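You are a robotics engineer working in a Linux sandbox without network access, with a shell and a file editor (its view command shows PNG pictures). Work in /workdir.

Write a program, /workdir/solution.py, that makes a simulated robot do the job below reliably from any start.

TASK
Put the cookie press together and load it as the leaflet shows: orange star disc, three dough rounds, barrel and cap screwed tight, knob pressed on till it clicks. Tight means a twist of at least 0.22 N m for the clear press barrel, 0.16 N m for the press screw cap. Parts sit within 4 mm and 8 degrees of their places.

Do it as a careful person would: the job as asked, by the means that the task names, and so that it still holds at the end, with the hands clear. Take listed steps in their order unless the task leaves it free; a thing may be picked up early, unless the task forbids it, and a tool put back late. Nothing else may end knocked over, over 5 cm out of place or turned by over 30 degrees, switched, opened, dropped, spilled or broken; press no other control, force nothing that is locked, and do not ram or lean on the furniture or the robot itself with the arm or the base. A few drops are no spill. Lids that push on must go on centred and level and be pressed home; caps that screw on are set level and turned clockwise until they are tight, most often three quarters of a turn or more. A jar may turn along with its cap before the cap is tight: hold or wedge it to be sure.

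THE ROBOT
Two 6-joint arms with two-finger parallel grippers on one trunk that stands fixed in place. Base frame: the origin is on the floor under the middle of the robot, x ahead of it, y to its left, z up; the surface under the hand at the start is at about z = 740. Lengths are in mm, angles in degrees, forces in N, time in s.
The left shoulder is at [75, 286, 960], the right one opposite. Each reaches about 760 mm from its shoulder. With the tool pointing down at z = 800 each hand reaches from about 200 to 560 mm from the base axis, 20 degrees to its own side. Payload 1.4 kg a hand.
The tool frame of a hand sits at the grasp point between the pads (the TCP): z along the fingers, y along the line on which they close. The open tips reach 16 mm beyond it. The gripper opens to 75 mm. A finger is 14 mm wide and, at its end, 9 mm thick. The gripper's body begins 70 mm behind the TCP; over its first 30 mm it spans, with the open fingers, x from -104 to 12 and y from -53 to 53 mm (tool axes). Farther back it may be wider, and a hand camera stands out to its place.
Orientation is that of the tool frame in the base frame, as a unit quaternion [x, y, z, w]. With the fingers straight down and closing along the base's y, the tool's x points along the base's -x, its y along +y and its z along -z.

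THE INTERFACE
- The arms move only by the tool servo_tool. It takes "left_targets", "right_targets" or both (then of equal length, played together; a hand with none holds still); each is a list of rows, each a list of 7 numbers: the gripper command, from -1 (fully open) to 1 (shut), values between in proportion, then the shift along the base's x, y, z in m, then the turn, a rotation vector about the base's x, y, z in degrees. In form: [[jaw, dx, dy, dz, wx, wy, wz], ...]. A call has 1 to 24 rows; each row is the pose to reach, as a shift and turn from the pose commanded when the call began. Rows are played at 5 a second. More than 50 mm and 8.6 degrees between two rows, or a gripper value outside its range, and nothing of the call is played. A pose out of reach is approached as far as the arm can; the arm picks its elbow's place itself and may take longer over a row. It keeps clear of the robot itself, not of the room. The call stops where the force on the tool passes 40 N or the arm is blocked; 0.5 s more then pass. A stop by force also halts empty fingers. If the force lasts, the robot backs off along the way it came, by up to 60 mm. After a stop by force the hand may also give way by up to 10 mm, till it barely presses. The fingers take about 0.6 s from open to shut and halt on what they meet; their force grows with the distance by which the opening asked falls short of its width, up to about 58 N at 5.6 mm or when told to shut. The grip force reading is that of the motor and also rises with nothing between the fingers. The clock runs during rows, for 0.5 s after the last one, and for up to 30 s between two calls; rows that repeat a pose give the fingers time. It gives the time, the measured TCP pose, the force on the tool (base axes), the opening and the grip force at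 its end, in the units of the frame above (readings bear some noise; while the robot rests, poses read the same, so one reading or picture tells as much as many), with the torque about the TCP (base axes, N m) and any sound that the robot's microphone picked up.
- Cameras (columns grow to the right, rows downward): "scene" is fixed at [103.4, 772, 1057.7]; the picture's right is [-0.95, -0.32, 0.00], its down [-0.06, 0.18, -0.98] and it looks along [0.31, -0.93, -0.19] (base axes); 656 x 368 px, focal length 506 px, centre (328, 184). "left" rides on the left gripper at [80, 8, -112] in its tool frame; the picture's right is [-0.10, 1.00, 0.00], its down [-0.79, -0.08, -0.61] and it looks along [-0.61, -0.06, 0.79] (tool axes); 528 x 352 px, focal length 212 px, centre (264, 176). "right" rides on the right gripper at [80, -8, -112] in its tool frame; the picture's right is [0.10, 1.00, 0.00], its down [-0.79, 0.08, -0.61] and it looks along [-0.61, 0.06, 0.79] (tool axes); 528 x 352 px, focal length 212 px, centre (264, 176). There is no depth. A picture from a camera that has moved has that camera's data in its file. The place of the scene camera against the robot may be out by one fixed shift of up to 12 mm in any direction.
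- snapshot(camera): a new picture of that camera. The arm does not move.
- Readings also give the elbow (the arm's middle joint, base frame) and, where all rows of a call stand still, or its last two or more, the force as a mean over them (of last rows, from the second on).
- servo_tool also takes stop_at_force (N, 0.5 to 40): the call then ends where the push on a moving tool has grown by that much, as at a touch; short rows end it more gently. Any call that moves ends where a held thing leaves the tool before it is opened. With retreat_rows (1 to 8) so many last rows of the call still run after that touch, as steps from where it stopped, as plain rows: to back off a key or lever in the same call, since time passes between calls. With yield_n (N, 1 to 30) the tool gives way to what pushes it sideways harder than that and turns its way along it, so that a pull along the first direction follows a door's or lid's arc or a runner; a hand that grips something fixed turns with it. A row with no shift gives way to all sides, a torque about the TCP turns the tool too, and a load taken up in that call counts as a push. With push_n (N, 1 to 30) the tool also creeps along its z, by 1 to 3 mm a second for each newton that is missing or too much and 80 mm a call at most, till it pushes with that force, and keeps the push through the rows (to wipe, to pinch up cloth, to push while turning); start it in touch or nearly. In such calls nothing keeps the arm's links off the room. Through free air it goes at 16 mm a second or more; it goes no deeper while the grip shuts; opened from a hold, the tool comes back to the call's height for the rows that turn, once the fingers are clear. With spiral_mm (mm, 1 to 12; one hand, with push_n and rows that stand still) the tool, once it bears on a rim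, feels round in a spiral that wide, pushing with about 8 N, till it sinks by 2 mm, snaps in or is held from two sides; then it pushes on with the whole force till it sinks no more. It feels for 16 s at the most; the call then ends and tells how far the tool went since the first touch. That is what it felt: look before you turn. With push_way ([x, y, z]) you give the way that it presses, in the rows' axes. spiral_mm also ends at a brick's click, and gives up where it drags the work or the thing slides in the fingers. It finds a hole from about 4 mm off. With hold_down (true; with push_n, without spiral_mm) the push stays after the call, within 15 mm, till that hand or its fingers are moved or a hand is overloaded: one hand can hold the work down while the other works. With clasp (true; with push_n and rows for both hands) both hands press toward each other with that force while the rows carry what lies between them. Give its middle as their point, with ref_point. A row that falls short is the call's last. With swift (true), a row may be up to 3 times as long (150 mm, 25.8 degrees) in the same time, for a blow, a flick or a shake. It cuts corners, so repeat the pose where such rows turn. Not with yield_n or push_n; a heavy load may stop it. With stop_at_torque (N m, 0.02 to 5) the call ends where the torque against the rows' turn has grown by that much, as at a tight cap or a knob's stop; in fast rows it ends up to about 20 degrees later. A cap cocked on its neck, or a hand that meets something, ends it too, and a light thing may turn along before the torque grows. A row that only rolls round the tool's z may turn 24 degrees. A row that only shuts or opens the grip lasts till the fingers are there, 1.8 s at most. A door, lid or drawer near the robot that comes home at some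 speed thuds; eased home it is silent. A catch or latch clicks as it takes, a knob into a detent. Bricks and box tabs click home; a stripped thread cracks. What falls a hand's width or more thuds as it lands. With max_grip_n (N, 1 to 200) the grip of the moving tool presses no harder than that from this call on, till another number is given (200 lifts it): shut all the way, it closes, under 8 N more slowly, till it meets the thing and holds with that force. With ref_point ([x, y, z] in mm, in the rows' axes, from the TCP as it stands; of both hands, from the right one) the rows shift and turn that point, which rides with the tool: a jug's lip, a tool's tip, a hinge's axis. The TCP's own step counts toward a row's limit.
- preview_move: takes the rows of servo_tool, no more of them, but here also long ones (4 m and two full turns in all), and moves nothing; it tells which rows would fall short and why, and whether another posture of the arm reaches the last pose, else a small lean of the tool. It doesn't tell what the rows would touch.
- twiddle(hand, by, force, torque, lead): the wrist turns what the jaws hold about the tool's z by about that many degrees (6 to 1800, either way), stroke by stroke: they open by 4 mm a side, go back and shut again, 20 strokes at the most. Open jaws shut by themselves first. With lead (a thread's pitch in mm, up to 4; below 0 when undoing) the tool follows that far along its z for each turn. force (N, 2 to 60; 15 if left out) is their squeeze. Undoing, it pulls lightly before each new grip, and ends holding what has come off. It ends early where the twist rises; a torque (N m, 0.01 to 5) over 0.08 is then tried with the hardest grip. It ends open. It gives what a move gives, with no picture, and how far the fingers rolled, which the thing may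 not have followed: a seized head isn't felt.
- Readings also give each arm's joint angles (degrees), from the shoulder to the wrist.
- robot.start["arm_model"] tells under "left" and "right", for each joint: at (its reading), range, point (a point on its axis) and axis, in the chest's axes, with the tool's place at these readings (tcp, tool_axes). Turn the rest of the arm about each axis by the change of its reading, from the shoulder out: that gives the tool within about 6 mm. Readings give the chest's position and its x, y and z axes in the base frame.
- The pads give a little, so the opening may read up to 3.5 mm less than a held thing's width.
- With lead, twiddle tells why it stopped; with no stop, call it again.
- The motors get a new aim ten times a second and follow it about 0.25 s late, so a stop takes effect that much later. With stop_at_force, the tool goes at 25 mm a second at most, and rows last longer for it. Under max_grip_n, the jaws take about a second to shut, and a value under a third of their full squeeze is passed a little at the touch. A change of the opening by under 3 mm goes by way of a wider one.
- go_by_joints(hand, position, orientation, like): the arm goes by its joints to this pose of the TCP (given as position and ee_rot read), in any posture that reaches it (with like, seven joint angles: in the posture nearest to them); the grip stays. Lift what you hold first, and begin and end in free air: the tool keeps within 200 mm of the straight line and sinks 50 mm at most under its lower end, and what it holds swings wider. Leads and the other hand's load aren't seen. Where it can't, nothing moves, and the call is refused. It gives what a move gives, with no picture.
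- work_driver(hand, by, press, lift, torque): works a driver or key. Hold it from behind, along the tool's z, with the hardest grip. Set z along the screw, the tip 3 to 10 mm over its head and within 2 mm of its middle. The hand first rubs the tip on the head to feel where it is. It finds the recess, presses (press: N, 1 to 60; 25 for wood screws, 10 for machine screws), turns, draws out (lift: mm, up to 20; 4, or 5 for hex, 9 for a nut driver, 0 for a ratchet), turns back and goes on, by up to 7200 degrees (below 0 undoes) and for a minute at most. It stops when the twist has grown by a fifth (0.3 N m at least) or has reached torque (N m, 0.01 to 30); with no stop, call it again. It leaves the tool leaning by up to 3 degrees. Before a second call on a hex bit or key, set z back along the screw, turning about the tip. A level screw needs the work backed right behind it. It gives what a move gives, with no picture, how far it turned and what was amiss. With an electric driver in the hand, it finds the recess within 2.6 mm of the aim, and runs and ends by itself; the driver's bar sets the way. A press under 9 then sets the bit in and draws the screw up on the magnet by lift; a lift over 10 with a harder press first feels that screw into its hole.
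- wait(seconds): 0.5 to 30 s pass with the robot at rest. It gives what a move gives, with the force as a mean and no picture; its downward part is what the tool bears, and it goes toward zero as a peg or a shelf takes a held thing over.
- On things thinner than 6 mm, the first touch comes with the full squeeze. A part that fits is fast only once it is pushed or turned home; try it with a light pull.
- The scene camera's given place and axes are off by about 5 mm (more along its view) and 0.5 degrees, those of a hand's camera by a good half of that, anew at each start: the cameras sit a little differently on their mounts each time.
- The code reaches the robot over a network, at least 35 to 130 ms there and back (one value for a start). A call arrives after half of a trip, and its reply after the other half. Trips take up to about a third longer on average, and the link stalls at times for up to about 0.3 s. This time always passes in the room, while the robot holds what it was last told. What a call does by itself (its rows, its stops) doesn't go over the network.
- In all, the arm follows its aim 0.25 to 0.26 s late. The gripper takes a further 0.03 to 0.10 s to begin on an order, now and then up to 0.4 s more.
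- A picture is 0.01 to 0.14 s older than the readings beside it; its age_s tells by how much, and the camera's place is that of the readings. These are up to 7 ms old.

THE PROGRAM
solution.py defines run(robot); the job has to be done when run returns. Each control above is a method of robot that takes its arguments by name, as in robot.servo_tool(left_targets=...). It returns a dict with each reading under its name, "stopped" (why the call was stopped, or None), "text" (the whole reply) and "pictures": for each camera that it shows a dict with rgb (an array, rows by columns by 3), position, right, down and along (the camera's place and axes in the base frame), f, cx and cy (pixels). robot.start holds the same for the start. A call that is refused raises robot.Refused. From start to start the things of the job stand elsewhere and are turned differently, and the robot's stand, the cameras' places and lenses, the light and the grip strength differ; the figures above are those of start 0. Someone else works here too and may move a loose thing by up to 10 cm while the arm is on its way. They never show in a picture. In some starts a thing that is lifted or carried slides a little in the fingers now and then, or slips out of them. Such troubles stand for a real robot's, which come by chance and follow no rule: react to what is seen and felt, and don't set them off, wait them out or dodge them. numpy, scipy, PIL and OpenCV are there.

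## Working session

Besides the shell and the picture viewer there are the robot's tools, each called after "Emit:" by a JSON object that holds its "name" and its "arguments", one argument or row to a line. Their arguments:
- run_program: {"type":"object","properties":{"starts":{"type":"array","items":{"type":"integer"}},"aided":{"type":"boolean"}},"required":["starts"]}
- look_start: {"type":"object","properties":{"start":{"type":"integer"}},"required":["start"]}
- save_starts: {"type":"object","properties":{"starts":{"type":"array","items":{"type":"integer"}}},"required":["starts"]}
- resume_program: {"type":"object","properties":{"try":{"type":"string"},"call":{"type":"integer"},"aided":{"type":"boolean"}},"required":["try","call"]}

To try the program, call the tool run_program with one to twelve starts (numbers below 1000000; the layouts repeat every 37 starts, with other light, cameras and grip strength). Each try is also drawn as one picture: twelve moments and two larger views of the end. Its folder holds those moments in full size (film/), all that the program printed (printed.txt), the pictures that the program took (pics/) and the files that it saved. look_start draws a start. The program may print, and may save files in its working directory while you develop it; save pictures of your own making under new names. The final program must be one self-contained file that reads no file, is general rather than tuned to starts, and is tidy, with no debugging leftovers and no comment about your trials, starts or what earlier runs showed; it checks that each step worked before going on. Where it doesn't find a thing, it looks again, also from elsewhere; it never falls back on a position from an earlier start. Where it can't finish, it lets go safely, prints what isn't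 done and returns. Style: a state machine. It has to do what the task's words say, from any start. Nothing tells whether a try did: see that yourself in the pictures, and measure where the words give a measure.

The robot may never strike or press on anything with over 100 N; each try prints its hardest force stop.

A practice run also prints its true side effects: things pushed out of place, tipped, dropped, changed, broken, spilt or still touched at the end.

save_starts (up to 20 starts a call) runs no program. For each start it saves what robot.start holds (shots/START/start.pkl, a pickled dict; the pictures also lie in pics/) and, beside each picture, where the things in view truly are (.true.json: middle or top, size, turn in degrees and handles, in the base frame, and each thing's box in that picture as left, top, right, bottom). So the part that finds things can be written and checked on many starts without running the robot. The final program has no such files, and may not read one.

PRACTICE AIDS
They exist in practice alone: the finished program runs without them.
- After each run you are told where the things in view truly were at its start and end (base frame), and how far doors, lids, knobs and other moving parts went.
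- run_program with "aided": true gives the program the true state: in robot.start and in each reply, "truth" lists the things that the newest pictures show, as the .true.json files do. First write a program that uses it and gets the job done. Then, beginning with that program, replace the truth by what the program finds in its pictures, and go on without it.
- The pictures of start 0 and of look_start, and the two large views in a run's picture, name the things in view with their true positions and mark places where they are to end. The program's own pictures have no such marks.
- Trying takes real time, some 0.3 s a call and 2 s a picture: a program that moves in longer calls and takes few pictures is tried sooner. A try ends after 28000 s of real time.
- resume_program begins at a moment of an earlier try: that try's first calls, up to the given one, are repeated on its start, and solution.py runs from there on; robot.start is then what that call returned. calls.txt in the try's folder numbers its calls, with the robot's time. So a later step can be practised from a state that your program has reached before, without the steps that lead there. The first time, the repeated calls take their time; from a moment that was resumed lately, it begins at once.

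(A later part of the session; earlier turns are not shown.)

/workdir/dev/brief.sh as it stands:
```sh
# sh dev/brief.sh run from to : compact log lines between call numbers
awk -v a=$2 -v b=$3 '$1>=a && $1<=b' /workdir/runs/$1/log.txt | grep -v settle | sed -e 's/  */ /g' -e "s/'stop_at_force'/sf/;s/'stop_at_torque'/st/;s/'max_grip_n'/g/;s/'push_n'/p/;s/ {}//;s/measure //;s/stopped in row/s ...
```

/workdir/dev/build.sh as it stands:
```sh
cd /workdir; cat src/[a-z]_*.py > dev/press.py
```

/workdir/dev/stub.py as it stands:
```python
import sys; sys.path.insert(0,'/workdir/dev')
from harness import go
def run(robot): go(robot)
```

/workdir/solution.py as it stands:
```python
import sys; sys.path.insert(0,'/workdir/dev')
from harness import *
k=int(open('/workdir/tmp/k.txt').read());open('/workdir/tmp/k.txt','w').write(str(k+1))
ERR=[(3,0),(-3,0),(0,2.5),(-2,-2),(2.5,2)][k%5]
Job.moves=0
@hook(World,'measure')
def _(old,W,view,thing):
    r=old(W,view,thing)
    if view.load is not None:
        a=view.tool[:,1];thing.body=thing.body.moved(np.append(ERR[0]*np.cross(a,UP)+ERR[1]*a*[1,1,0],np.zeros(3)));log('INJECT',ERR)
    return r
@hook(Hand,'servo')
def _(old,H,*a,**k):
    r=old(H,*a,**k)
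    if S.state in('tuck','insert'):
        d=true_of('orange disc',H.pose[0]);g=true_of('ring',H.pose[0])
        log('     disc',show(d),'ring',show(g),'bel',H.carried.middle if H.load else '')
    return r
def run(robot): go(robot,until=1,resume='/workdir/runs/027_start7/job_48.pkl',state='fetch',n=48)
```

Emit:
{"name": "resume_program", "arguments": {
  "try": "027_start7",
  "call": 48,
  "aided": true
}}

```text
start 7: the program ran to its end; ended at 149 s after 35 calls; force stops 0; side effects: none; picture: runs/031_start7/film.png
truly, at the start (base frame, mm): press foot ring middle [542.0, -117.0, 752.0], turned -72.0 degrees; orange star disc middle [328.0, 76.0, 760.0], turned -58.0 degrees; cocoa dough round middle [272.0, -275.0, 756.0], turned 100.0 degrees; vanilla dough round middle [298.0, -196.0, 758.0], turned 29.0 degrees; cocoa dough round middle [363.0, -78.0, 752.0], turned -25.0 degrees; press plunger middle [508.0, 5.0, 785.0], turned 10.0 degrees; clear press barrel middle [503.0, 82.0, 787.0], turned -177.0 degrees; press screw cap middle [488.0, -241.0, 748.0], turned -7.0 degrees; red press knob middle [241.0, -114.0, 754.0], turned 34.0 degrees; pink cookie mailer right inner wall middle [300.0, 423.0, 741.0], turned to -0.0 degrees (shut 90.0, open 0.0); pink cookie mailer right wall top middle [300.0, 454.0, 741.0], turned to -0.0 degrees (shut 90.0, open 0.0); small white board middle [292.0, -220.0, 743.0], turned -78.0 degrees; pink cookie mailer right outer wall middle [300.0, 486.0, 741.0], turned to -0.0 degrees (shut 90.0, open 0.0); yellow carton middle [348.0, 314.0, 754.0], turned -95.0 degrees; brown carton middle [238.0, 314.0, 754.0], turned -86.0 degrees; pink cookie mailer right front ear middle [221.0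, 497.0, 741.0], turned to -0.0 degrees (shut 90.0, open 0.0)
truly, at the end (base frame, mm): press foot ring middle [374.0, 220.0, 752.0], turned -34.0 degrees; orange star disc middle [373.0, 220.0, 750.0], turned -108.0 degrees; cocoa dough round middle [272.0, -275.0, 756.0], turned 100.0 degrees; vanilla dough round middle [298.0, -196.0, 758.0], turned 29.0 degrees; cocoa dough round middle [363.0, -78.0, 752.0], turned -25.0 degrees; press plunger middle [508.0, 5.0, 785.0], turned 10.0 degrees; clear press barrel middle [503.0, 82.0, 787.0], turned -177.0 degrees; press screw cap middle [488.0, -241.0, 748.0], turned -7.0 degrees; red press knob middle [241.0, -114.0, 754.0], turned 34.0 degrees; yellow carton middle [348.0, 314.0, 754.0], turned -95.0 degrees; blue clover disc middle [396.0, 119.0, 760.0], turned -58.0 degrees; green carton middle [458.0, 314.0, 754.0], turned -87.0 degrees; wooden disc rest middle [328.0, 76.0, 749.0], turned -58.0 degrees; yellow flower disc middle [261.0, 33.0, 760.0], turned -58.0 degrees; clear square lid middle [283.0, -472.0, 760.0], turned -90.0 degrees; small white board middle [292.0, -220.0, 743.0], turned -78.0 degrees
truly, parts that move: pink cookie mailer right inner wall turns from 90 (shut) to 0 (open) degrees: -0 at the start, -0 to -0 on the way, -0 at the end; pink cookie mailer right wall top turns from 90 (shut) to 0 (open) degrees: -0 at the start, -0 to -0 on the way, -0 at the end; pink cookie mailer right outer wall turns from 90 (shut) to 0 (open) degrees: -0 at the start, -0 to -0 on the way, -0 at the end; pink cookie mailer right front ear turns from 90 (shut) to 0 (open) degrees: -0 at the start, -0 to -0 on the way, -0 at the end
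done 1 t 149.4 cpu 2
```

```bash
cd /workdir; d=$(ls runs | tail -1); sh dev/brief.sh $d 0 999 170
```

```text
48 t0 FETCH orange disc
53 t104 orange disc True q0.63 [338.5 69.9 758.1] moved [-0.4 -0.8 0. ] true [328, 76, 760] y-58 T0 z758 
56 t110 . l {g: 25} tcp [334.6 69. 771.1] yaw36 F [-0.3 0.5 -0.2] Tz -0.03 w 46.4 
59 t112 LINE_UP orange disc
61 t116 ring True q0.52 [378.6 216.6 740. ] moved [0. 1.3 0. ] true [367, 220, 752] y-34 T0 z740 ERR ora l out 0.2 side 0.1 z 1.0 pitch 20 T20
61 t116 INJECT (3, 0)
66 t124 TUCK orange disc
67 t126 disc [369, 220, 770] y-108 T20 z759 ring [367, 220, 752] y-34 T0 z740 bel [379.6 215.5 770.6]
68 t128 disc [375, 219, 769] y-108 T20 z758 ring [373, 219, 752] y-34 T0 z740 bel [385.9 214.6 769.3]
68 t128 INSERT orange disc
69 t129 . l {p: 5.0} foot [385.4 215.4 765.5] yaw-14 F [-1.9 0.2 4.3] Tz 0.04 w 46.4 
69 t129 disc [375, 219, 768] y-108 T20 z757 ring [373, 219, 752] y-34 T0 z740 bel [386.2 215.2 767.8]
70 t130 . l {p: 5.0} foot [385.4 215.1 765.6] yaw-14 F [-1.6 -0.2 4.8] Tz 0.02 w 46.4 
70 t130 disc [375, 219, 768] y-108 T20 z757 ring [373, 219, 752] y-34 T0 z740 bel [386.2 214.9 767.9]
70 t130 SUNK orange disc to 25.6 want 25
71 t131 . l foot [385.4 214.9 766. ] yaw-14 F [-2.3 0.5 2. ] Tz 0.0 w 46.4 
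71 t131 disc [375, 219, 768] y-108 T20 z757 ring [373, 219, 752] y-34 T0 z740 bel [386.2 214.6 768.3]
72 t132 . l tcp [387.2 215. 779.3] yaw-14 F [-1.3 -0.4 0.9] Tz 0.02 w 72.4 
72 t132 disc [373, 220, 750] y-108 T0 z748 ring [374, 220, 752] y-34 T0 z740 bel 
73 t134 . l tcp [386.6 215.1 823.2] yaw-14 F [-0.2 0.2 0.6] Tz -0.03 w 72.4 
73 t134 disc [373, 220, 750] y-108 T0 z748 ring [374, 220, 752] y-34 T0 z740 bel 
73 t134 INSPECT orange disc
76 t136 press True q0.49 [385.7 215.5 740. ] moved [-0.1 0.1 0. ] true [374, 220, 752] y-34 T0 z740 
76 t136 filling orange disc
76 t136 TAMP orange disc
80 t145 . l {p: 5.0} tcp [385.8 214.9 772. ] yaw-15 F [-2.9 0.3 0.5] Tz 0.04 w 4.0 
81 t146 . l {p: 5.0} tcp [386.3 215. 768.4] yaw-15 F [-1.5 0.9 3.5] Tz 0.02 w 4.0 
82 t148 . l {p: 5.0} tcp [386.4 215. 768.4] yaw-15 F [-1.7 1.1 4.9] Tz 0.04 w 4.0 
83 t149 FETCH barrel
83 t149 END 1
```

Emit:
{"name": "resume_program", "arguments": {
  "try": "027_start7",
  "call": 48,
  "aided": true
}}

```text
start 7: the program ran to its end; ended at 143 s after 30 calls; force stops 0; side effects: none; picture: runs/032_start7/film.png
truly, at the start (base frame, mm): press foot ring middle [542.0, -117.0, 752.0], turned -72.0 degrees; orange star disc middle [328.0, 76.0, 760.0], turned -58.0 degrees; cocoa dough round middle [272.0, -275.0, 756.0], turned 100.0 degrees; vanilla dough round middle [298.0, -196.0, 758.0], turned 29.0 degrees; cocoa dough round middle [363.0, -78.0, 752.0], turned -25.0 degrees; press plunger middle [508.0, 5.0, 785.0], turned 10.0 degrees; clear press barrel middle [503.0, 82.0, 787.0], turned -177.0 degrees; press screw cap middle [488.0, -241.0, 748.0], turned -7.0 degrees; red press knob middle [241.0, -114.0, 754.0], turned 34.0 degrees; pink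 cookie mailer right inner wall middle [300.0, 423.0, 741.0], turned to -0.0 degrees (shut 90.0, open 0.0); pink cookie mailer right wall top middle [300.0, 454.0, 741.0], turned to -0.0 degrees (shut 90.0, open 0.0); small white board middle [292.0, -220.0, 743.0], turned -78.0 degrees; pink cookie mailer right outer wall middle [300.0, 486.0, 741.0], turned to -0.0 degrees (shut 90.0, open 0.0); yellow carton middle [348.0, 314.0, 754.0], turned -95.0 degrees; brown carton middle [238.0, 314.0, 754.0], turned -86.0 degrees; pink cookie mailer right front ear middle [221.0, 497.0, 741.0], turned to -0.0 degrees (shut 90.0, open 0.0)
truly, at the end (base frame, mm): press foot ring middle [367.0, 220.0, 752.0], turned -34.0 degrees; orange star disc middle [366.0, 220.0, 750.0], turned -108.0 degrees; cocoa dough round middle [272.0, -275.0, 756.0], turned 100.0 degrees; vanilla dough round middle [298.0, -196.0, 758.0], turned 29.0 degrees; cocoa dough round middle [363.0, -78.0, 752.0], turned -25.0 degrees; press plunger middle [508.0, 5.0, 785.0], turned 10.0 degrees; clear press barrel middle [503.0, 82.0, 787.0], turned -177.0 degrees; press screw cap middle [488.0, -241.0, 748.0], turned -7.0 degrees; red press knob middle [241.0, -114.0, 754.0], turned 34.0 degrees; yellow carton middle [348.0, 314.0, 754.0], turned -95.0 degrees; blue clover disc middle [396.0, 119.0, 760.0], turned -58.0 degrees; green carton middle [458.0, 314.0, 754.0], turned -87.0 degrees; wooden disc rest middle [328.0, 76.0, 749.0], turned -58.0 degrees; yellow flower disc middle [261.0, 33.0, 760.0], turned -58.0 degrees; pink cookie mailer right inner wall middle [300.0, 423.0, 741.0], turned to -0.0 degrees (shut 90.0, open 0.0); clear square lid middle [283.0, -472.0, 760.0], turned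 -90.0 degrees
truly, parts that move: pink cookie mailer right inner wall turns from 90 (shut) to 0 (open) degrees: -0 at the start, -0 to -0 on the way, -0 at the end; pink cookie mailer right wall top turns from 90 (shut) to 0 (open) degrees: -0 at the start, -0 to -0 on the way, -0 at the end; pink cookie mailer right outer wall turns from 90 (shut) to 0 (open) degrees: -0 at the start, -0 to -0 on the way, -0 at the end; pink cookie mailer right front ear turns from 90 (shut) to 0 (open) degrees: -0 at the start, -0 to -0 on the way, -0 at the end
done 1 t 142.8 cpu 3
```

Emit:
{"name": "resume_program", "arguments": {
  "try": "027_start7",
  "call": 48,
  "aided": true
}}

```text
start 7: the program ran to its end; ended at 143 s after 30 calls; force stops 0; side effects: none; picture: runs/033_start7/film.png
truly, at the start (base frame, mm): press foot ring middle [542.0, -117.0, 752.0], turned -72.0 degrees; orange star disc middle [328.0, 76.0, 760.0], turned -58.0 degrees; cocoa dough round middle [272.0, -275.0, 756.0], turned 100.0 degrees; vanilla dough round middle [298.0, -196.0, 758.0], turned 29.0 degrees; cocoa dough round middle [363.0, -78.0, 752.0], turned -25.0 degrees; press plunger middle [508.0, 5.0, 785.0], turned 10.0 degrees; clear press barrel middle [503.0, 82.0, 787.0], turned -177.0 degrees; press screw cap middle [488.0, -241.0, 748.0], turned -7.0 degrees; red press knob middle [241.0, -114.0, 754.0], turned 34.0 degrees; pink cookie mailer right inner wall middle [300.0, 423.0, 741.0], turned to -0.0 degrees (shut 90.0, open 0.0); pink cookie mailer right wall top middle [300.0, 454.0, 741.0], turned to -0.0 degrees (shut 90.0, open 0.0); small white board middle [292.0, -220.0, 743.0], turned -78.0 degrees; pink cookie mailer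 right outer wall middle [300.0, 486.0, 741.0], turned to -0.0 degrees (shut 90.0, open 0.0); yellow carton middle [348.0, 314.0, 754.0], turned -95.0 degrees; brown carton middle [238.0, 314.0, 754.0], turned -86.0 degrees; pink cookie mailer right front ear middle [221.0, 497.0, 741.0], turned to -0.0 degrees (shut 90.0, open 0.0)
truly, at the end (base frame, mm): press foot ring middle [371.0, 221.0, 752.0], turned -36.0 degrees; orange star disc middle [370.0, 221.0, 750.0], turned -106.0 degrees; cocoa dough round middle [272.0, -275.0, 756.0], turned 100.0 degrees; vanilla dough round middle [298.0, -196.0, 758.0], turned 29.0 degrees; cocoa dough round middle [363.0, -78.0, 752.0], turned -25.0 degrees; press plunger middle [508.0, 5.0, 785.0], turned 10.0 degrees; clear press barrel middle [503.0, 82.0, 787.0], turned -177.0 degrees; press screw cap middle [488.0, -241.0, 748.0], turned -7.0 degrees; red press knob middle [241.0, -114.0, 754.0], turned 34.0 degrees; yellow carton middle [348.0, 314.0, 754.0], turned -95.0 degrees; blue clover disc middle [396.0, 119.0, 760.0], turned -58.0 degrees; green carton middle [458.0, 314.0, 754.0], turned -87.0 degrees; wooden disc rest middle [328.0, 76.0, 749.0], turned -58.0 degrees; yellow flower disc middle [261.0, 33.0, 760.0], turned -58.0 degrees; pink cookie mailer right inner wall middle [300.0, 423.0, 741.0], turned to -0.0 degrees (shut 90.0, open 0.0); clear square lid middle [283.0, -472.0, 760.0], turned -90.0 degrees
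truly, parts that move: pink cookie mailer right inner wall turns from 90 (shut) to 0 (open) degrees: -0 at the start, -0 to -0 on the way, -0 at the end; pink cookie mailer right wall top turns from 90 (shut) to 0 (open) degrees: -0 at the start, -0 to -0 on the way, -0 at the end; pink cookie mailer right outer wall turns from 90 (shut) to 0 (open) degrees: -0 at the start, -0 to -0 on the way, -0 at the end; pink cookie mailer right front ear turns from 90 (shut) to 0 (open) degrees: -0 at the start, -0 to -0 on the way, -0 at the end
done 1 t 142.8 cpu 2
```

```bash
cd /workdir; for d in $(ls runs | tail -2); do sh dev/brief.sh $d 61 72 170 | grep "disc \[\|INJ\|TROU"; tail -1 runs/$d/log.txt; done
```

```text
61 t116 INJECT (-3, 0)
63 t121 disc [363, 221, 771] y-108 T19 z760 ring [367, 220, 752] y-34 T0 z740 bel [373.8 217.2 771.3]
64 t123 disc [369, 220, 768] y-108 T20 z757 ring [367, 220, 752] y-34 T0 z740 bel [379. 215.7 768.8]
65 t124 disc [369, 220, 768] y-108 T20 z757 ring [367, 220, 752] y-34 T0 z740 bel [379.2 215.5 768.6]
66 t125 disc [369, 220, 768] y-108 T20 z757 ring [367, 220, 752] y-34 T0 z740 bel [379.1 215.8 768.9]
67 t126 disc [366, 220, 750] y-108 T0 z748 ring [367, 220, 752] y-34 T0 z740 bel 
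68 t128 disc [366, 220, 750] y-108 T0 z748 ring [367, 220, 752] y-34 T0 z740 bel 
78 t143 END 1
61 t116 INJECT (0, 2.5)
63 t121 disc [366, 223, 770] y-107 T20 z760 ring [367, 220, 752] y-34 T0 z740 bel [377.2 218.3 770.3]
64 t123 disc [371, 222, 769] y-107 T20 z758 ring [370, 221, 752] y-36 T0 z740 bel [382.9 217.3 768.9]
65 t124 disc [372, 221, 768] y-107 T20 z757 ring [371, 221, 752] y-36 T0 z740 bel [384.2 216.8 767.5]
66 t125 disc [373, 221, 768] y-107 T20 z757 ring [371, 221, 752] y-36 T0 z740 bel [384.1 217.3 768.5]
67 t126 disc [370, 221, 750] y-106 T0 z748 ring [371, 221, 752] y-36 T0 z740 bel 
68 t128 disc [370, 221, 750] y-106 T0 z748 ring [371, 221, 752] y-36 T0 z740 bel 
78 t143 END 1
```

```bash
cd /workdir; sh dev/build.sh; grep -v "# DEV" dev/press.py > solution.py; python3 -m pyflakes solution.py 2>&1 | head; wc solution.py
```

```text
python3.13: No module named pyflakes
 1702  9549 79874 solution.py
```

Emit:
{"name": "run_program", "arguments": {
  "starts": [6],
  "aided": false
}}

```text
start 6: the program ran to its end; ended at 700 s after 403 calls; force stops 0; side effects: none; picture: runs/034_start6/film.png
truly, at the start (base frame, mm): press foot ring middle [416.0, -41.0, 752.0], turned 37.0 degrees; orange star disc middle [368.0, 114.0, 760.0], turned -90.0 degrees; cocoa dough round middle [293.0, -53.0, 752.0], turned 28.0 degrees; vanilla dough round middle [432.0, -221.0, 752.0], turned 165.0 degrees; cocoa dough round middle [339.0, 219.0, 752.0], turned 18.0 degrees; press plunger middle [499.0, 13.0, 785.0], turned -91.0 degrees; clear press barrel middle [534.0, -218.0, 787.0], turned -16.0 degrees; press screw cap middle [548.0, -107.0, 748.0], turned 85.0 degrees; red press knob middle [594.0, 198.0, 754.0],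 turned -65.0 degrees; yellow flower disc middle [288.0, 114.0, 760.0], turned -90.0 degrees; wooden disc rest middle [368.0, 114.0, 749.0], turned -90.0 degrees; clear square lid middle [333.0, -422.0, 760.0], turned -90.0 degrees; blue clover disc middle [448.0, 114.0, 760.0], turned -90.0 degrees; clear gift box middle [333.0, -622.0, 758.0], turned -90.0 degrees; brown carton middle [288.0, 364.0, 754.0], turned -86.0 degrees; red divider strip middle [466.0, -527.0, 760.0], turned -90.0 degrees
truly, at the end (base frame, mm): press foot ring middle [334.0, 23.0, 752.0], turned -10.0 degrees; cocoa dough round middle [336.0, 22.0, 813.0], turned 25.0 degrees; vanilla dough round middle [335.0, 23.0, 789.0], turned -166.0 degrees; cocoa dough round middle [333.0, 23.0, 765.0], turned -21.0 degrees; press plunger middle [334.0, 23.0, 870.0], turned -114.0 degrees; clear press barrel middle [334.0, 23.0, 800.0], turned -88.0 degrees; press screw cap middle [334.0, 23.0, 845.0], turned -76.0 degrees; red press knob middle [334.0, 23.0, 919.0], turned -99.0 degrees; brown carton middle [288.0, 364.0, 754.0], turned -86.0 degrees; clear square lid middle [333.0, -422.0, 760.0], turned -90.0 degrees; pink cookie mailer right inner wall middle [350.0, 473.0, 741.0], turned to -0.0 degrees (shut 90.0, open 0.0); yellow carton middle [398.0, 364.0, 754.0], turned -95.0 degrees; clear gift box middle [333.0, -622.0, 758.0], turned -90.0 degrees; red divider strip middle [466.0, -527.0, 760.0], turned -90.0 degrees; yellow flower disc middle [288.0, 114.0, 760.0], turned -90.0 degrees; green carton middle [508.0, 364.0, 754.0], turned -87.0 degrees
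truly, parts that move: pink cookie mailer right inner wall turns from 90 (shut) to 0 (open) degrees: -0 at the start, -0 to -0 on the way, -0 at the end; pink cookie mailer right wall top turns from 90 (shut) to 0 (open) degrees: -0 at the start, -0 to -0 on the way, -0 at the end; pink cookie mailer right outer wall turns from 90 (shut) to 0 (open) degrees: -0 at the start, -0 to -0 on the way, -0 at the end; pink cookie mailer right front ear turns from 90 (shut) to 0 (open) degrees: -0 at the start, -0 to -0 on the way, -0 at the end
```

View /workdir/runs/034_start6/film.png

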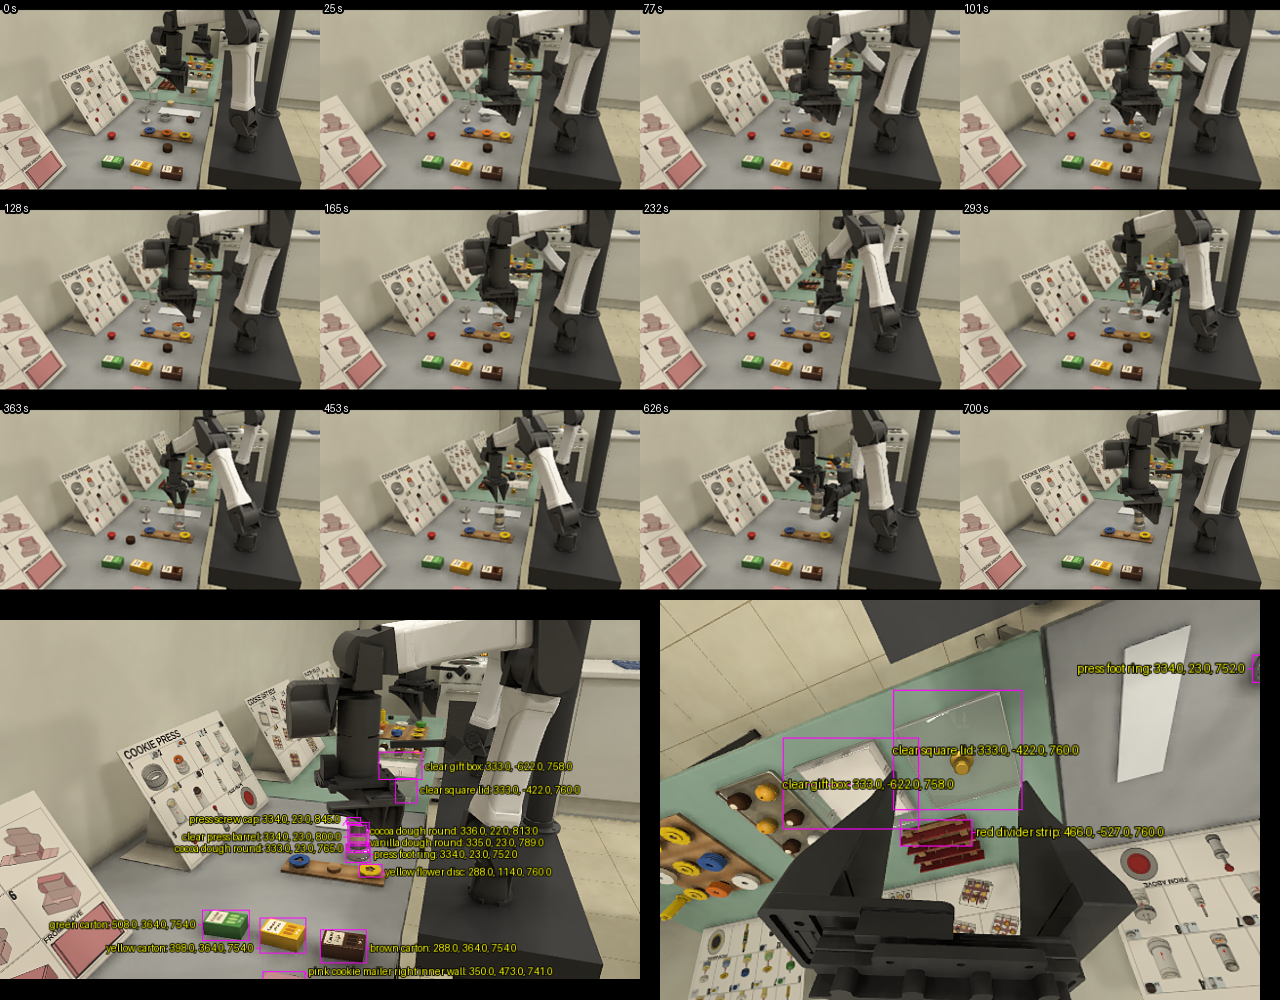

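```bash
cd /workdir; ls runs/034_start6 | head; cat runs/034_start6/printed.txt; sed -n '100,112p' runs/034_start6/calls.txt | cut -c1-300
```

```text
calls.txt
film
film.png
pics
printed.txt
solution.py
100 175.5 s servo_tool
101 176.7 s servo_tool
102 177.9 s servo_tool
103 178.8 s servo_tool
104 179.8 s servo_tool
105 181.6 s servo_tool
106 182.4 s servo_tool
107 184.7 s servo_tool
108 184.8 s snapshot
109 189.7 s servo_tool
110 191.0 s servo_tool
111 194.8 s servo_tool
112 194.9 s snapshot
```

```bash
cd /workdir; cp solution.py tmp/solution_034.py; cp dev/stub.py solution.py
```

```text
(no output)
```

Emit:
{"name": "run_program", "arguments": {
  "starts": [2,9,10,18,22,25],
  "aided": true
}}

```text
start 2: the program ran to its end; ended at 677 s after 437 calls; force stops 0; side effects: none; picture: runs/035_start2/film.png
truly, at the start (base frame, mm): press foot ring middle [522.0, 28.0, 752.0], turned -71.0 degrees; orange star disc middle [558.0, 171.0, 760.0], turned -90.0 degrees; cocoa dough round middle [410.0, -169.0, 752.0], turned -38.0 degrees; vanilla dough round middle [499.0, -175.0, 752.0], turned -98.0 degrees; cocoa dough round middle [435.0, 88.0, 752.0], turned 126.0 degrees; press plunger middle [744.0, 221.0, 785.0], turned 84.0 degrees; clear press barrel middle [676.0, 58.0, 787.0], turned 87.0 degrees; press screw cap middle [745.0, -153.0, 748.0], turned 110.0 degrees; red press knob middle [490.0, 244.0, 754.0], turned -20.0 degrees; yellow flower disc middle [478.0, 170.0, 760.0], turned -90.0 degrees; wooden disc rest middle [558.0, 171.0, 749.0], turned -90.0 degrees; brown carton middle [488.0, 414.0, 754.0], turned -86.0 degrees; small white board middle [563.0, -86.0, 743.0], turned -90.0 degrees; blue clover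 disc middle [638.0, 171.0, 760.0], turned -90.0 degrees; yellow carton middle [598.0, 414.0, 754.0], turned -95.0 degrees; clear square lid middle [533.0, -372.0, 760.0], turned -90.0 degrees
truly, at the end (base frame, mm): press foot ring middle [462.0, 334.0, 752.0], turned -42.0 degrees; cocoa dough round middle [463.0, 335.0, 813.0], turned 19.0 degrees; vanilla dough round middle [462.0, 334.0, 789.0], turned -31.0 degrees; cocoa dough round middle [461.0, 335.0, 765.0], turned 161.0 degrees; press plunger middle [463.0, 335.0, 870.0], turned 95.0 degrees; clear press barrel middle [462.0, 334.0, 800.0], turned -76.0 degrees; press screw cap middle [745.0, -153.0, 748.0], turned 110.0 degrees; red press knob middle [490.0, 244.0, 754.0], turned -20.0 degrees; brown carton middle [488.0, 414.0, 754.0], turned -86.0 degrees; clear square lid middle [533.0, -372.0, 760.0], turned -90.0 degrees; yellow flower disc middle [478.0, 170.0, 760.0], turned -90.0 degrees; pink cookie mailer right front ear middle [471.0, 597.0, 741.0], turned to -0.0 degrees (shut 90.0, open 0.0); pink cookie mailer right inner wall middle [550.0, 523.0, 741.0], turned to -0.0 degrees (shut 90.0, open 0.0); pink cookie mailer right wall top middle [550.0, 554.0, 741.0], turned to -0.0 degrees (shut 90.0, open 0.0); yellow carton middle [598.0, 414.0, 754.0], turned -95.0 degrees; clear gift box middle [533.0, -572.0, 758.0], turned -90.0 degrees
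truly, parts that move: pink cookie mailer right inner wall turns from 90 (shut) to 0 (open) degrees: -0 at the start, -0 to -0 on the way, -0 at the end; pink cookie mailer right front ear turns from 90 (shut) to 0 (open) degrees: -0 at the start, -0 to -0 on the way, -0 at the end; pink cookie mailer right wall top turns from 90 (shut) to 0 (open) degrees: -0 at the start, -0 to -0 on the way, -0 at the end
inspect: the cocoa round is nowhere to be seen
relocate: there is no way to take the cap
relocate: there is no way to take the cap
relocate: there is no way to take the cap
relocate: there is no way to take the cap
relocate: there is no good place for the cap
relocate: there is no good place for the cap
relocate: there is no good place for the cap
relocate: there is no good place for the cap
not done: cap, knob
done 6 t 676.6 cpu 59

start 9: the program ran to its end; ended at 776 s after 451 calls; force stops 0; side effects: none; picture: runs/035_start9/film.png
truly, at the start (base frame, mm): press foot ring middle [624.0, -19.0, 752.0], turned -56.0 degrees; orange star disc middle [418.0, 14.0, 760.0], turned -90.0 degrees; cocoa dough round middle [500.0, -147.0, 752.0], turned 22.0 degrees; vanilla dough round middle [373.0, -182.0, 755.0], turned 167.0 degrees; cocoa dough round middle [532.0, -320.0, 752.0], turned -30.0 degrees; press plunger middle [553.0, 160.0, 785.0], turned -58.0 degrees; clear press barrel middle [394.0, -112.0, 787.0], turned 170.0 degrees; press screw cap middle [635.0, -178.0, 748.0], turned -76.0 degrees; red press knob middle [503.0, 85.0, 754.0], turned 91.0 degrees; pink cookie mailer right front ear middle [321.0, 447.0, 741.0], turned to -0.0 degrees (shut 90.0, open 0.0); pink cookie mailer right outer wall middle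 [400.0, 436.0, 741.0], turned to -0.0 degrees (shut 90.0, open 0.0); pink cookie mailer right wall top middle [400.0, 404.0, 741.0], turned to -0.0 degrees (shut 90.0, open 0.0); pink cookie mailer right inner wall middle [400.0, 373.0, 741.0], turned to -0.0 degrees (shut 90.0, open 0.0); pink cookie mailer front wall middle [320.0, 559.0, 741.0], turned to 0.0 degrees (shut 90.0, open 0.0); small white board middle [413.0, -236.0, 743.0], turned -90.0 degrees; brown carton middle [338.0, 264.0, 754.0], turned -86.0 degrees
truly, at the end (base frame, mm): press foot ring middle [319.0, 100.0, 752.0], turned -33.0 degrees; cocoa dough round middle [318.0, 101.0, 765.0], turned 111.0 degrees; vanilla dough round middle [318.0, 99.0, 789.0], turned -148.0 degrees; cocoa dough round middle [320.0, 100.0, 813.0], turned -21.0 degrees; press plunger middle [318.0, 100.0, 870.0], turned -86.0 degrees; clear press barrel middle [319.0, 100.0, 800.0], turned -105.0 degrees; press screw cap middle [319.0, 100.0, 845.0], turned 171.0 degrees; red press knob middle [318.0, 100.0, 919.0], turned 170.0 degrees; brown carton middle [338.0, 264.0, 754.0], turned -86.0 degrees; pink cookie mailer right inner wall middle [400.0, 373.0, 741.0], turned to -0.0 degrees (shut 90.0, open 0.0); pink cookie mailer right outer wall middle [400.0, 436.0, 741.0], turned to -0.0 degrees (shut 90.0, open 0.0); clear square lid middle [383.0, -522.0, 760.0], turned -90.0 degrees; yellow carton middle [448.0, 264.0, 754.0], turned -95.0 degrees; small white board middle [413.0, -236.0, 743.0], turned -90.0 degrees; pink cookie mailer middle [400.0, 559.0, 741.0], turned -90.0 degrees; pink cookie mailer right back ear middle [479.0, 447.0, 741.0], turned to 0.0 degrees (shut 90.0, open 0.0)
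truly, parts that move: pink cookie mailer right front ear turns from 90 (shut) to 0 (open) degrees: -0 at the start, -0 to -0 on the way, -0 at the end; pink cookie mailer right outer wall turns from 90 (shut) to 0 (open) degrees: -0 at the start, -0 to -0 on the way, -0 at the end; pink cookie mailer right wall top turns from 90 (shut) to 0 (open) degrees: -0 at the start, -0 to -0 on the way, -0 at the end; pink cookie mailer right inner wall turns from 90 (shut) to 0 (open) degrees: -0 at the start, -0 to -0 on the way, -0 at the end; pink cookie mailer front wall turns from 90 (shut) to 0 (open) degrees: 0 at the start, 0 to 0 on the way, 0 at the end; pink cookie mailer right back ear turns from 90 (shut) to 0 (open) degrees: 0 at the start, 0 to 0 on the way, 0 at the end
done 8 t 775.6 cpu 54

start 10: the program ran to its end; ended at 752 s after 446 calls; force stops 0; side effects: none; picture: runs/035_start10/film.png
truly, at the start (base frame, mm): press foot ring middle [358.0, -42.0, 752.0], turned -1.0 degrees; orange star disc middle [486.0, 68.0, 760.0], turned -78.0 degrees; cocoa dough round middle [537.0, -259.0, 752.0], turned 151.0 degrees; vanilla dough round middle [507.0, -119.0, 756.0], turned 31.0 degrees; cocoa dough round middle [441.0, -95.0, 752.0], turned 13.0 degrees; press plunger middle [618.0, -54.0, 785.0], turned -88.0 degrees; clear press barrel middle [657.0, -117.0, 787.0], turned 1.0 degrees; press screw cap middle [624.0, -201.0, 748.0], turned 62.0 degrees; red press knob middle [547.0, -30.0, 754.0], turned -151.0 degrees; pink cookie mailer right front ear middle [321.0, 497.0, 741.0], turned to -0.0 degrees (shut 90.0, open 0.0); brown carton middle [338.0, 314.0, 754.0], turned -86.0 degrees; small white board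 middle [437.0, -167.0, 743.0], turned -89.0 degrees; pink cookie mailer right inner wall middle [400.0, 423.0, 741.0], turned to -0.0 degrees (shut 90.0, open 0.0); pink cookie mailer right wall top middle [400.0, 454.0, 741.0], turned to -0.0 degrees (shut 90.0, open 0.0); pink cookie mailer right outer wall middle [400.0, 486.0, 741.0], turned to -0.0 degrees (shut 90.0, open 0.0); yellow carton middle [448.0, 314.0, 754.0], turned -95.0 degrees
truly, at the end (base frame, mm): press foot ring middle [369.0, -56.0, 752.0], turned -12.0 degrees; orange star disc middle [369.0, -55.0, 750.0], turned -162.0 degrees; cocoa dough round middle [369.0, -55.0, 813.0], turned -106.0 degrees; vanilla dough round middle [369.0, -55.0, 789.0], turned -62.0 degrees; cocoa dough round middle [369.0, -57.0, 765.0], turned 15.0 degrees; press plunger middle [368.0, -56.0, 870.0], turned -95.0 degrees; clear press barrel middle [369.0, -56.0, 800.0], turned -175.0 degrees; press screw cap middle [369.0, -56.0, 845.0], turned -100.0 degrees; red press knob middle [368.0, -56.0, 919.0], turned -142.0 degrees; brown carton middle [338.0, 314.0, 754.0], turned -86.0 degrees; pink cookie mailer right front ear middle [321.0, 497.0, 741.0], turned to -0.0 degrees (shut 90.0, open 0.0); clear square lid middle [383.0, -472.0, 760.0], turned -90.0 degrees; pink cookie mailer right outer wall middle [400.0, 486.0, 741.0], turned to -0.0 degrees (shut 90.0, open 0.0); yellow carton middle [448.0, 314.0, 754.0], turned -95.0 degrees; pink cookie mailer front wall middle [320.0, 609.0, 741.0], turned to 0.0 degrees (shut 90.0, open 0.0); pink cookie mailer middle [400.0, 609.0, 741.0], turned -90.0 degrees
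truly, parts that move: pink cookie mailer right front ear turns from 90 (shut) to 0 (open) degrees: -0 at the start, -0 to -0 on the way, -0 at the end; pink cookie mailer right inner wall turns from 90 (shut) to 0 (open) degrees: -0 at the start, -0 to -0 on the way, -0 at the end; pink cookie mailer right wall top turns from 90 (shut) to 0 (open) degrees: -0 at the start, -0 to -0 on the way, -0 at the end; pink cookie mailer right outer wall turns from 90 (shut) to 0 (open) degrees: -0 at the start, -0 to -0 on the way, -0 at the end; pink cookie mailer front wall turns from 90 (shut) to 0 (open) degrees: 0 at the start, 0 to 0 on the way, 0 at the end
done 8 t 751.9 cpu 55

start 18: the program ran to its end; ended at 769 s after 480 calls; force stops 0; side effects: none; picture: runs/035_start18/film.png
truly, at the start (base frame, mm): press foot ring middle [458.0, 268.0, 752.0], turned 77.0 degrees; orange star disc middle [474.0, 115.0, 760.0], turned -91.0 degrees; cocoa dough round middle [377.0, -138.0, 755.0], turned 82.0 degrees; vanilla dough round middle [636.0, 51.0, 752.0], turned 133.0 degrees; cocoa dough round middle [369.0, 15.0, 752.0], turned -169.0 degrees; press plunger middle [631.0, -124.0, 785.0], turned 163.0 degrees; clear press barrel middle [608.0, 317.0, 787.0], turned 119.0 degrees; press screw cap middle [548.0, -181.0, 748.0], turned 92.0 degrees; red press knob middle [497.0, 43.0, 754.0], turned -130.0 degrees; yellow flower disc middle [394.0, 116.0, 760.0], turned -91.0 degrees; clear square lid middle [433.0, -372.0, 760.0], turned -90.0 degrees; wooden disc rest middle [474.0, 115.0, 749.0], turned -91.0 degrees; brown carton middle [388.0, 414.0, 754.0], turned -86.0 degrees; clear gift box middle [433.0, -572.0, 758.0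], turned -90.0 degrees; blue clover disc middle [554.0, 114.0, 760.0], turned -91.0 degrees; yellow carton middle [498.0, 414.0, 754.0], turned -95.0 degrees
truly, at the end (base frame, mm): press foot ring middle [385.0, 211.0, 752.0], turned 55.0 degrees; cocoa dough round middle [386.0, 210.0, 813.0], turned 122.0 degrees; vanilla dough round middle [386.0, 212.0, 789.0], turned 173.0 degrees; cocoa dough round middle [385.0, 211.0, 765.0], turned -152.0 degrees; press plunger middle [385.0, 211.0, 870.0], turned -155.0 degrees; clear press barrel middle [385.0, 211.0, 800.0], turned -98.0 degrees; press screw cap middle [385.0, 211.0, 845.0], turned 30.0 degrees; red press knob middle [385.0, 211.0, 919.0], turned 140.0 degrees; brown carton middle [388.0, 414.0, 754.0], turned -86.0 degrees; clear square lid middle [433.0, -372.0, 760.0], turned -90.0 degrees; pink cookie mailer right inner wall middle [450.0, 523.0, 741.0], turned to -0.0 degrees (shut 90.0, open 0.0); yellow carton middle [498.0, 414.0, 754.0], turned -95.0 degrees; clear gift box middle [433.0, -572.0, 758.0], turned -90.0 degrees; pink cookie mailer right wall top middle [450.0, 554.0, 741.0], turned to -0.0 degrees (shut 90.0, open 0.0); pink cookie mailer right outer wall middle [450.0, 586.0, 741.0], turned to -0.0 degrees (shut 90.0, open 0.0); yellow flower disc middle [394.0, 116.0, 760.0], turned -91.0 degrees
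truly, parts that move: pink cookie mailer right inner wall turns from 90 (shut) to 0 (open) degrees: -0 at the start, -0 to -0 on the way, -0 at the end; pink cookie mailer right front ear turns from 90 (shut) to 0 (open) degrees: -0 at the start, -0 to -0 on the way, -0 at the end; pink cookie mailer right wall top turns from 90 (shut) to 0 (open) degrees: -0 at the start, -0 to -0 on the way, -0 at the end; pink cookie mailer right outer wall turns from 90 (shut) to 0 (open) degrees: -0 at the start, -0 to -0 on the way, -0 at the end
done 8 t 769.3 cpu 55

start 22: the program ran to its end; ended at 794 s after 480 calls; force stops 0; side effects: none; picture: runs/035_start22/film.png
truly, at the start (base frame, mm): press foot ring middle [406.0, -183.0, 752.0], turned -92.0 degrees; orange star disc middle [537.0, 179.0, 760.0], turned -81.0 degrees; cocoa dough round middle [643.0, -79.0, 752.0], turned -19.0 degrees; vanilla dough round middle [325.0, -85.0, 755.0], turned -139.0 degrees; cocoa dough round middle [408.0, -89.0, 758.0], turned 35.0 degrees; press plunger middle [401.0, 71.0, 785.0], turned -45.0 degrees; clear press barrel middle [507.0, 58.0, 787.0], turned -111.0 degrees; press screw cap middle [609.0, 60.0, 748.0], turned -87.0 degrees; red press knob middle [675.0, -146.0, 754.0], turned 11.0 degrees; brown carton middle [388.0, 414.0, 754.0], turned -86.0 degrees; pink cookie mailer right inner wall middle [450.0, 523.0, 741.0], turned to -0.0 degrees (shut 90.0, open 0.0); yellow carton middle [498.0, 414.0, 754.0], turned -95.0 degrees; pink cookie mailer right front ear middle [371.0, 597.0, 741.0], turned to -0.0 degrees (shut 90.0, open 0.0); pink cookie mailer right wall top middle [450.0, 554.0, 741.0], turned to -0.0 degrees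 (shut 90.0, open 0.0); small white board middle [451.0, -84.0, 743.0], turned -93.0 degrees; pink cookie mailer right outer wall middle [450.0, 586.0, 741.0], turned to -0.0 degrees (shut 90.0, open 0.0)
truly, at the end (base frame, mm): press foot ring middle [364.0, 179.0, 752.0], turned -78.0 degrees; cocoa dough round middle [364.0, 179.0, 813.0], turned 115.0 degrees; vanilla dough round middle [363.0, 180.0, 789.0], turned -106.0 degrees; cocoa dough round middle [365.0, 179.0, 765.0], turned 158.0 degrees; press plunger middle [363.0, 179.0, 870.0], turned -44.0 degrees; clear press barrel middle [364.0, 179.0, 800.0], turned 161.0 degrees; press screw cap middle [364.0, 179.0, 845.0], turned 145.0 degrees; red press knob middle [363.0, 179.0, 919.0], turned 97.0 degrees; brown carton middle [388.0, 414.0, 754.0], turned -86.0 degrees; clear square lid middle [433.0, -372.0, 760.0], turned -90.0 degrees; pink cookie mailer right front ear middle [371.0, 597.0, 741.0], turned to -0.0 degrees (shut 90.0, open 0.0); yellow carton middle [498.0, 414.0, 754.0], turned -95.0 degrees; pink cookie mailer right inner wall middle [450.0, 523.0, 741.0], turned to -0.0 degrees (shut 90.0, open 0.0); clear gift box middle [433.0, -572.0, 758.0], turned -90.0 degrees; pink cookie mailer right outer wall middle [450.0, 586.0, 741.0], turned to -0.0 degrees (shut 90.0, open 0.0); yellow flower disc middle [458.0, 166.0, 760.0], turned -81.0 degrees
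truly, parts that move: pink cookie mailer right inner wall turns from 90 (shut) to 0 (open) degrees: -0 at the start, -0 to -0 on the way, -0 at the end; pink cookie mailer right front ear turns from 90 (shut) to 0 (open) degrees: -0 at the start, -0 to -0 on the way, -0 at the end; pink cookie mailer right wall top turns from 90 (shut) to 0 (open) degrees: -0 at the start, -0 to -0 on the way, -0 at the end; pink cookie mailer right outer wall turns from 90 (shut) to 0 (open) degrees: -0 at the start, -0 to -0 on the way, -0 at the end
done 8 t 794.4 cpu 55

start 25: the program ran to its end; ended at 758 s after 447 calls; force stops 0; side effects: none; picture: runs/035_start25/film.png
truly, at the start (base frame, mm): press foot ring middle [376.0, -89.0, 752.0], turned -142.0 degrees; orange star disc middle [422.0, 44.0, 760.0], turned -81.0 degrees; cocoa dough round middle [492.0, -56.0, 752.0], turned -25.0 degrees; vanilla dough round middle [597.0, -249.0, 752.0], turned -102.0 degrees; cocoa dough round middle [500.0, -212.0, 758.0], turned -59.0 degrees; press plunger middle [605.0, -73.0, 785.0], turned -97.0 degrees; clear press barrel middle [481.0, 160.0, 787.0], turned -143.0 degrees; press screw cap middle [620.0, -151.0, 748.0], turned -176.0 degrees; red press knob middle [630.0, 139.0, 754.0], turned 138.0 degrees; yellow flower disc middle [343.0, 31.0, 760.0], turned -81.0 degrees; wooden disc rest middle [422.0, 44.0, 749.0], turned -81.0 degrees; blue clover disc middle [501.0, 58.0, 760.0], turned -81.0 degrees; clear square lid middle [383.0, -472.0, 760.0], turned -90.0 degrees; brown carton middle [338.0, 314.0, 754.0], turned -86.0 degrees; yellow carton middle [448.0, 314.0, 754.0], turned -95.0 degrees; clear gift box middle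 [383.0, -672.0, 758.0], turned -90.0 degrees
truly, at the end (base frame, mm): press foot ring middle [386.0, -96.0, 752.0], turned -152.0 degrees; cocoa dough round middle [386.0, -97.0, 765.0], turned -42.0 degrees; vanilla dough round middle [387.0, -95.0, 789.0], turned 10.0 degrees; cocoa dough round middle [385.0, -96.0, 813.0], turned -45.0 degrees; press plunger middle [386.0, -96.0, 870.0], turned 25.0 degrees; clear press barrel middle [386.0, -96.0, 800.0], turned 92.0 degrees; press screw cap middle [386.0, -96.0, 845.0], turned 15.0 degrees; red press knob middle [386.0, -96.0, 919.0], turned 103.0 degrees; brown carton middle [338.0, 314.0, 754.0], turned -86.0 degrees; pink cookie mailer right front ear middle [321.0, 497.0, 741.0], turned to -0.0 degrees (shut 90.0, open 0.0); clear square lid middle [383.0, -472.0, 760.0], turned -90.0 degrees; pink cookie mailer right inner wall middle [400.0, 423.0, 741.0], turned to -0.0 degrees (shut 90.0, open 0.0); pink cookie mailer right outer wall middle [400.0, 486.0, 741.0], turned to -0.0 degrees (shut 90.0, open 0.0); yellow carton middle [448.0, 314.0, 754.0], turned -95.0 degrees; pink cookie mailer front wall middle [320.0, 609.0, 741.0], turned to 0.0 degrees (shut 90.0, open 0.0); small white board middle [429.0, -223.0, 743.0], turned -80.0 degrees
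truly, parts that move: pink cookie mailer right inner wall turns from 90 (shut) to 0 (open) degrees: -0 at the start, -0 to -0 on the way, -0 at the end; pink cookie mailer right wall top turns from 90 (shut) to 0 (open) degrees: -0 at the start, -0 to -0 on the way, -0 at the end; pink cookie mailer right front ear turns from 90 (shut) to 0 (open) degrees: -0 at the start, -0 to -0 on the way, -0 at the end; pink cookie mailer right outer wall turns from 90 (shut) to 0 (open) degrees: -0 at the start, -0 to -0 on the way, -0 at the end; pink cookie mailer front wall turns from 90 (shut) to 0 (open) degrees: 0 at the start, 0 to 0 on the way, 0 at the end
done 8 t 758.3 cpu 54
```

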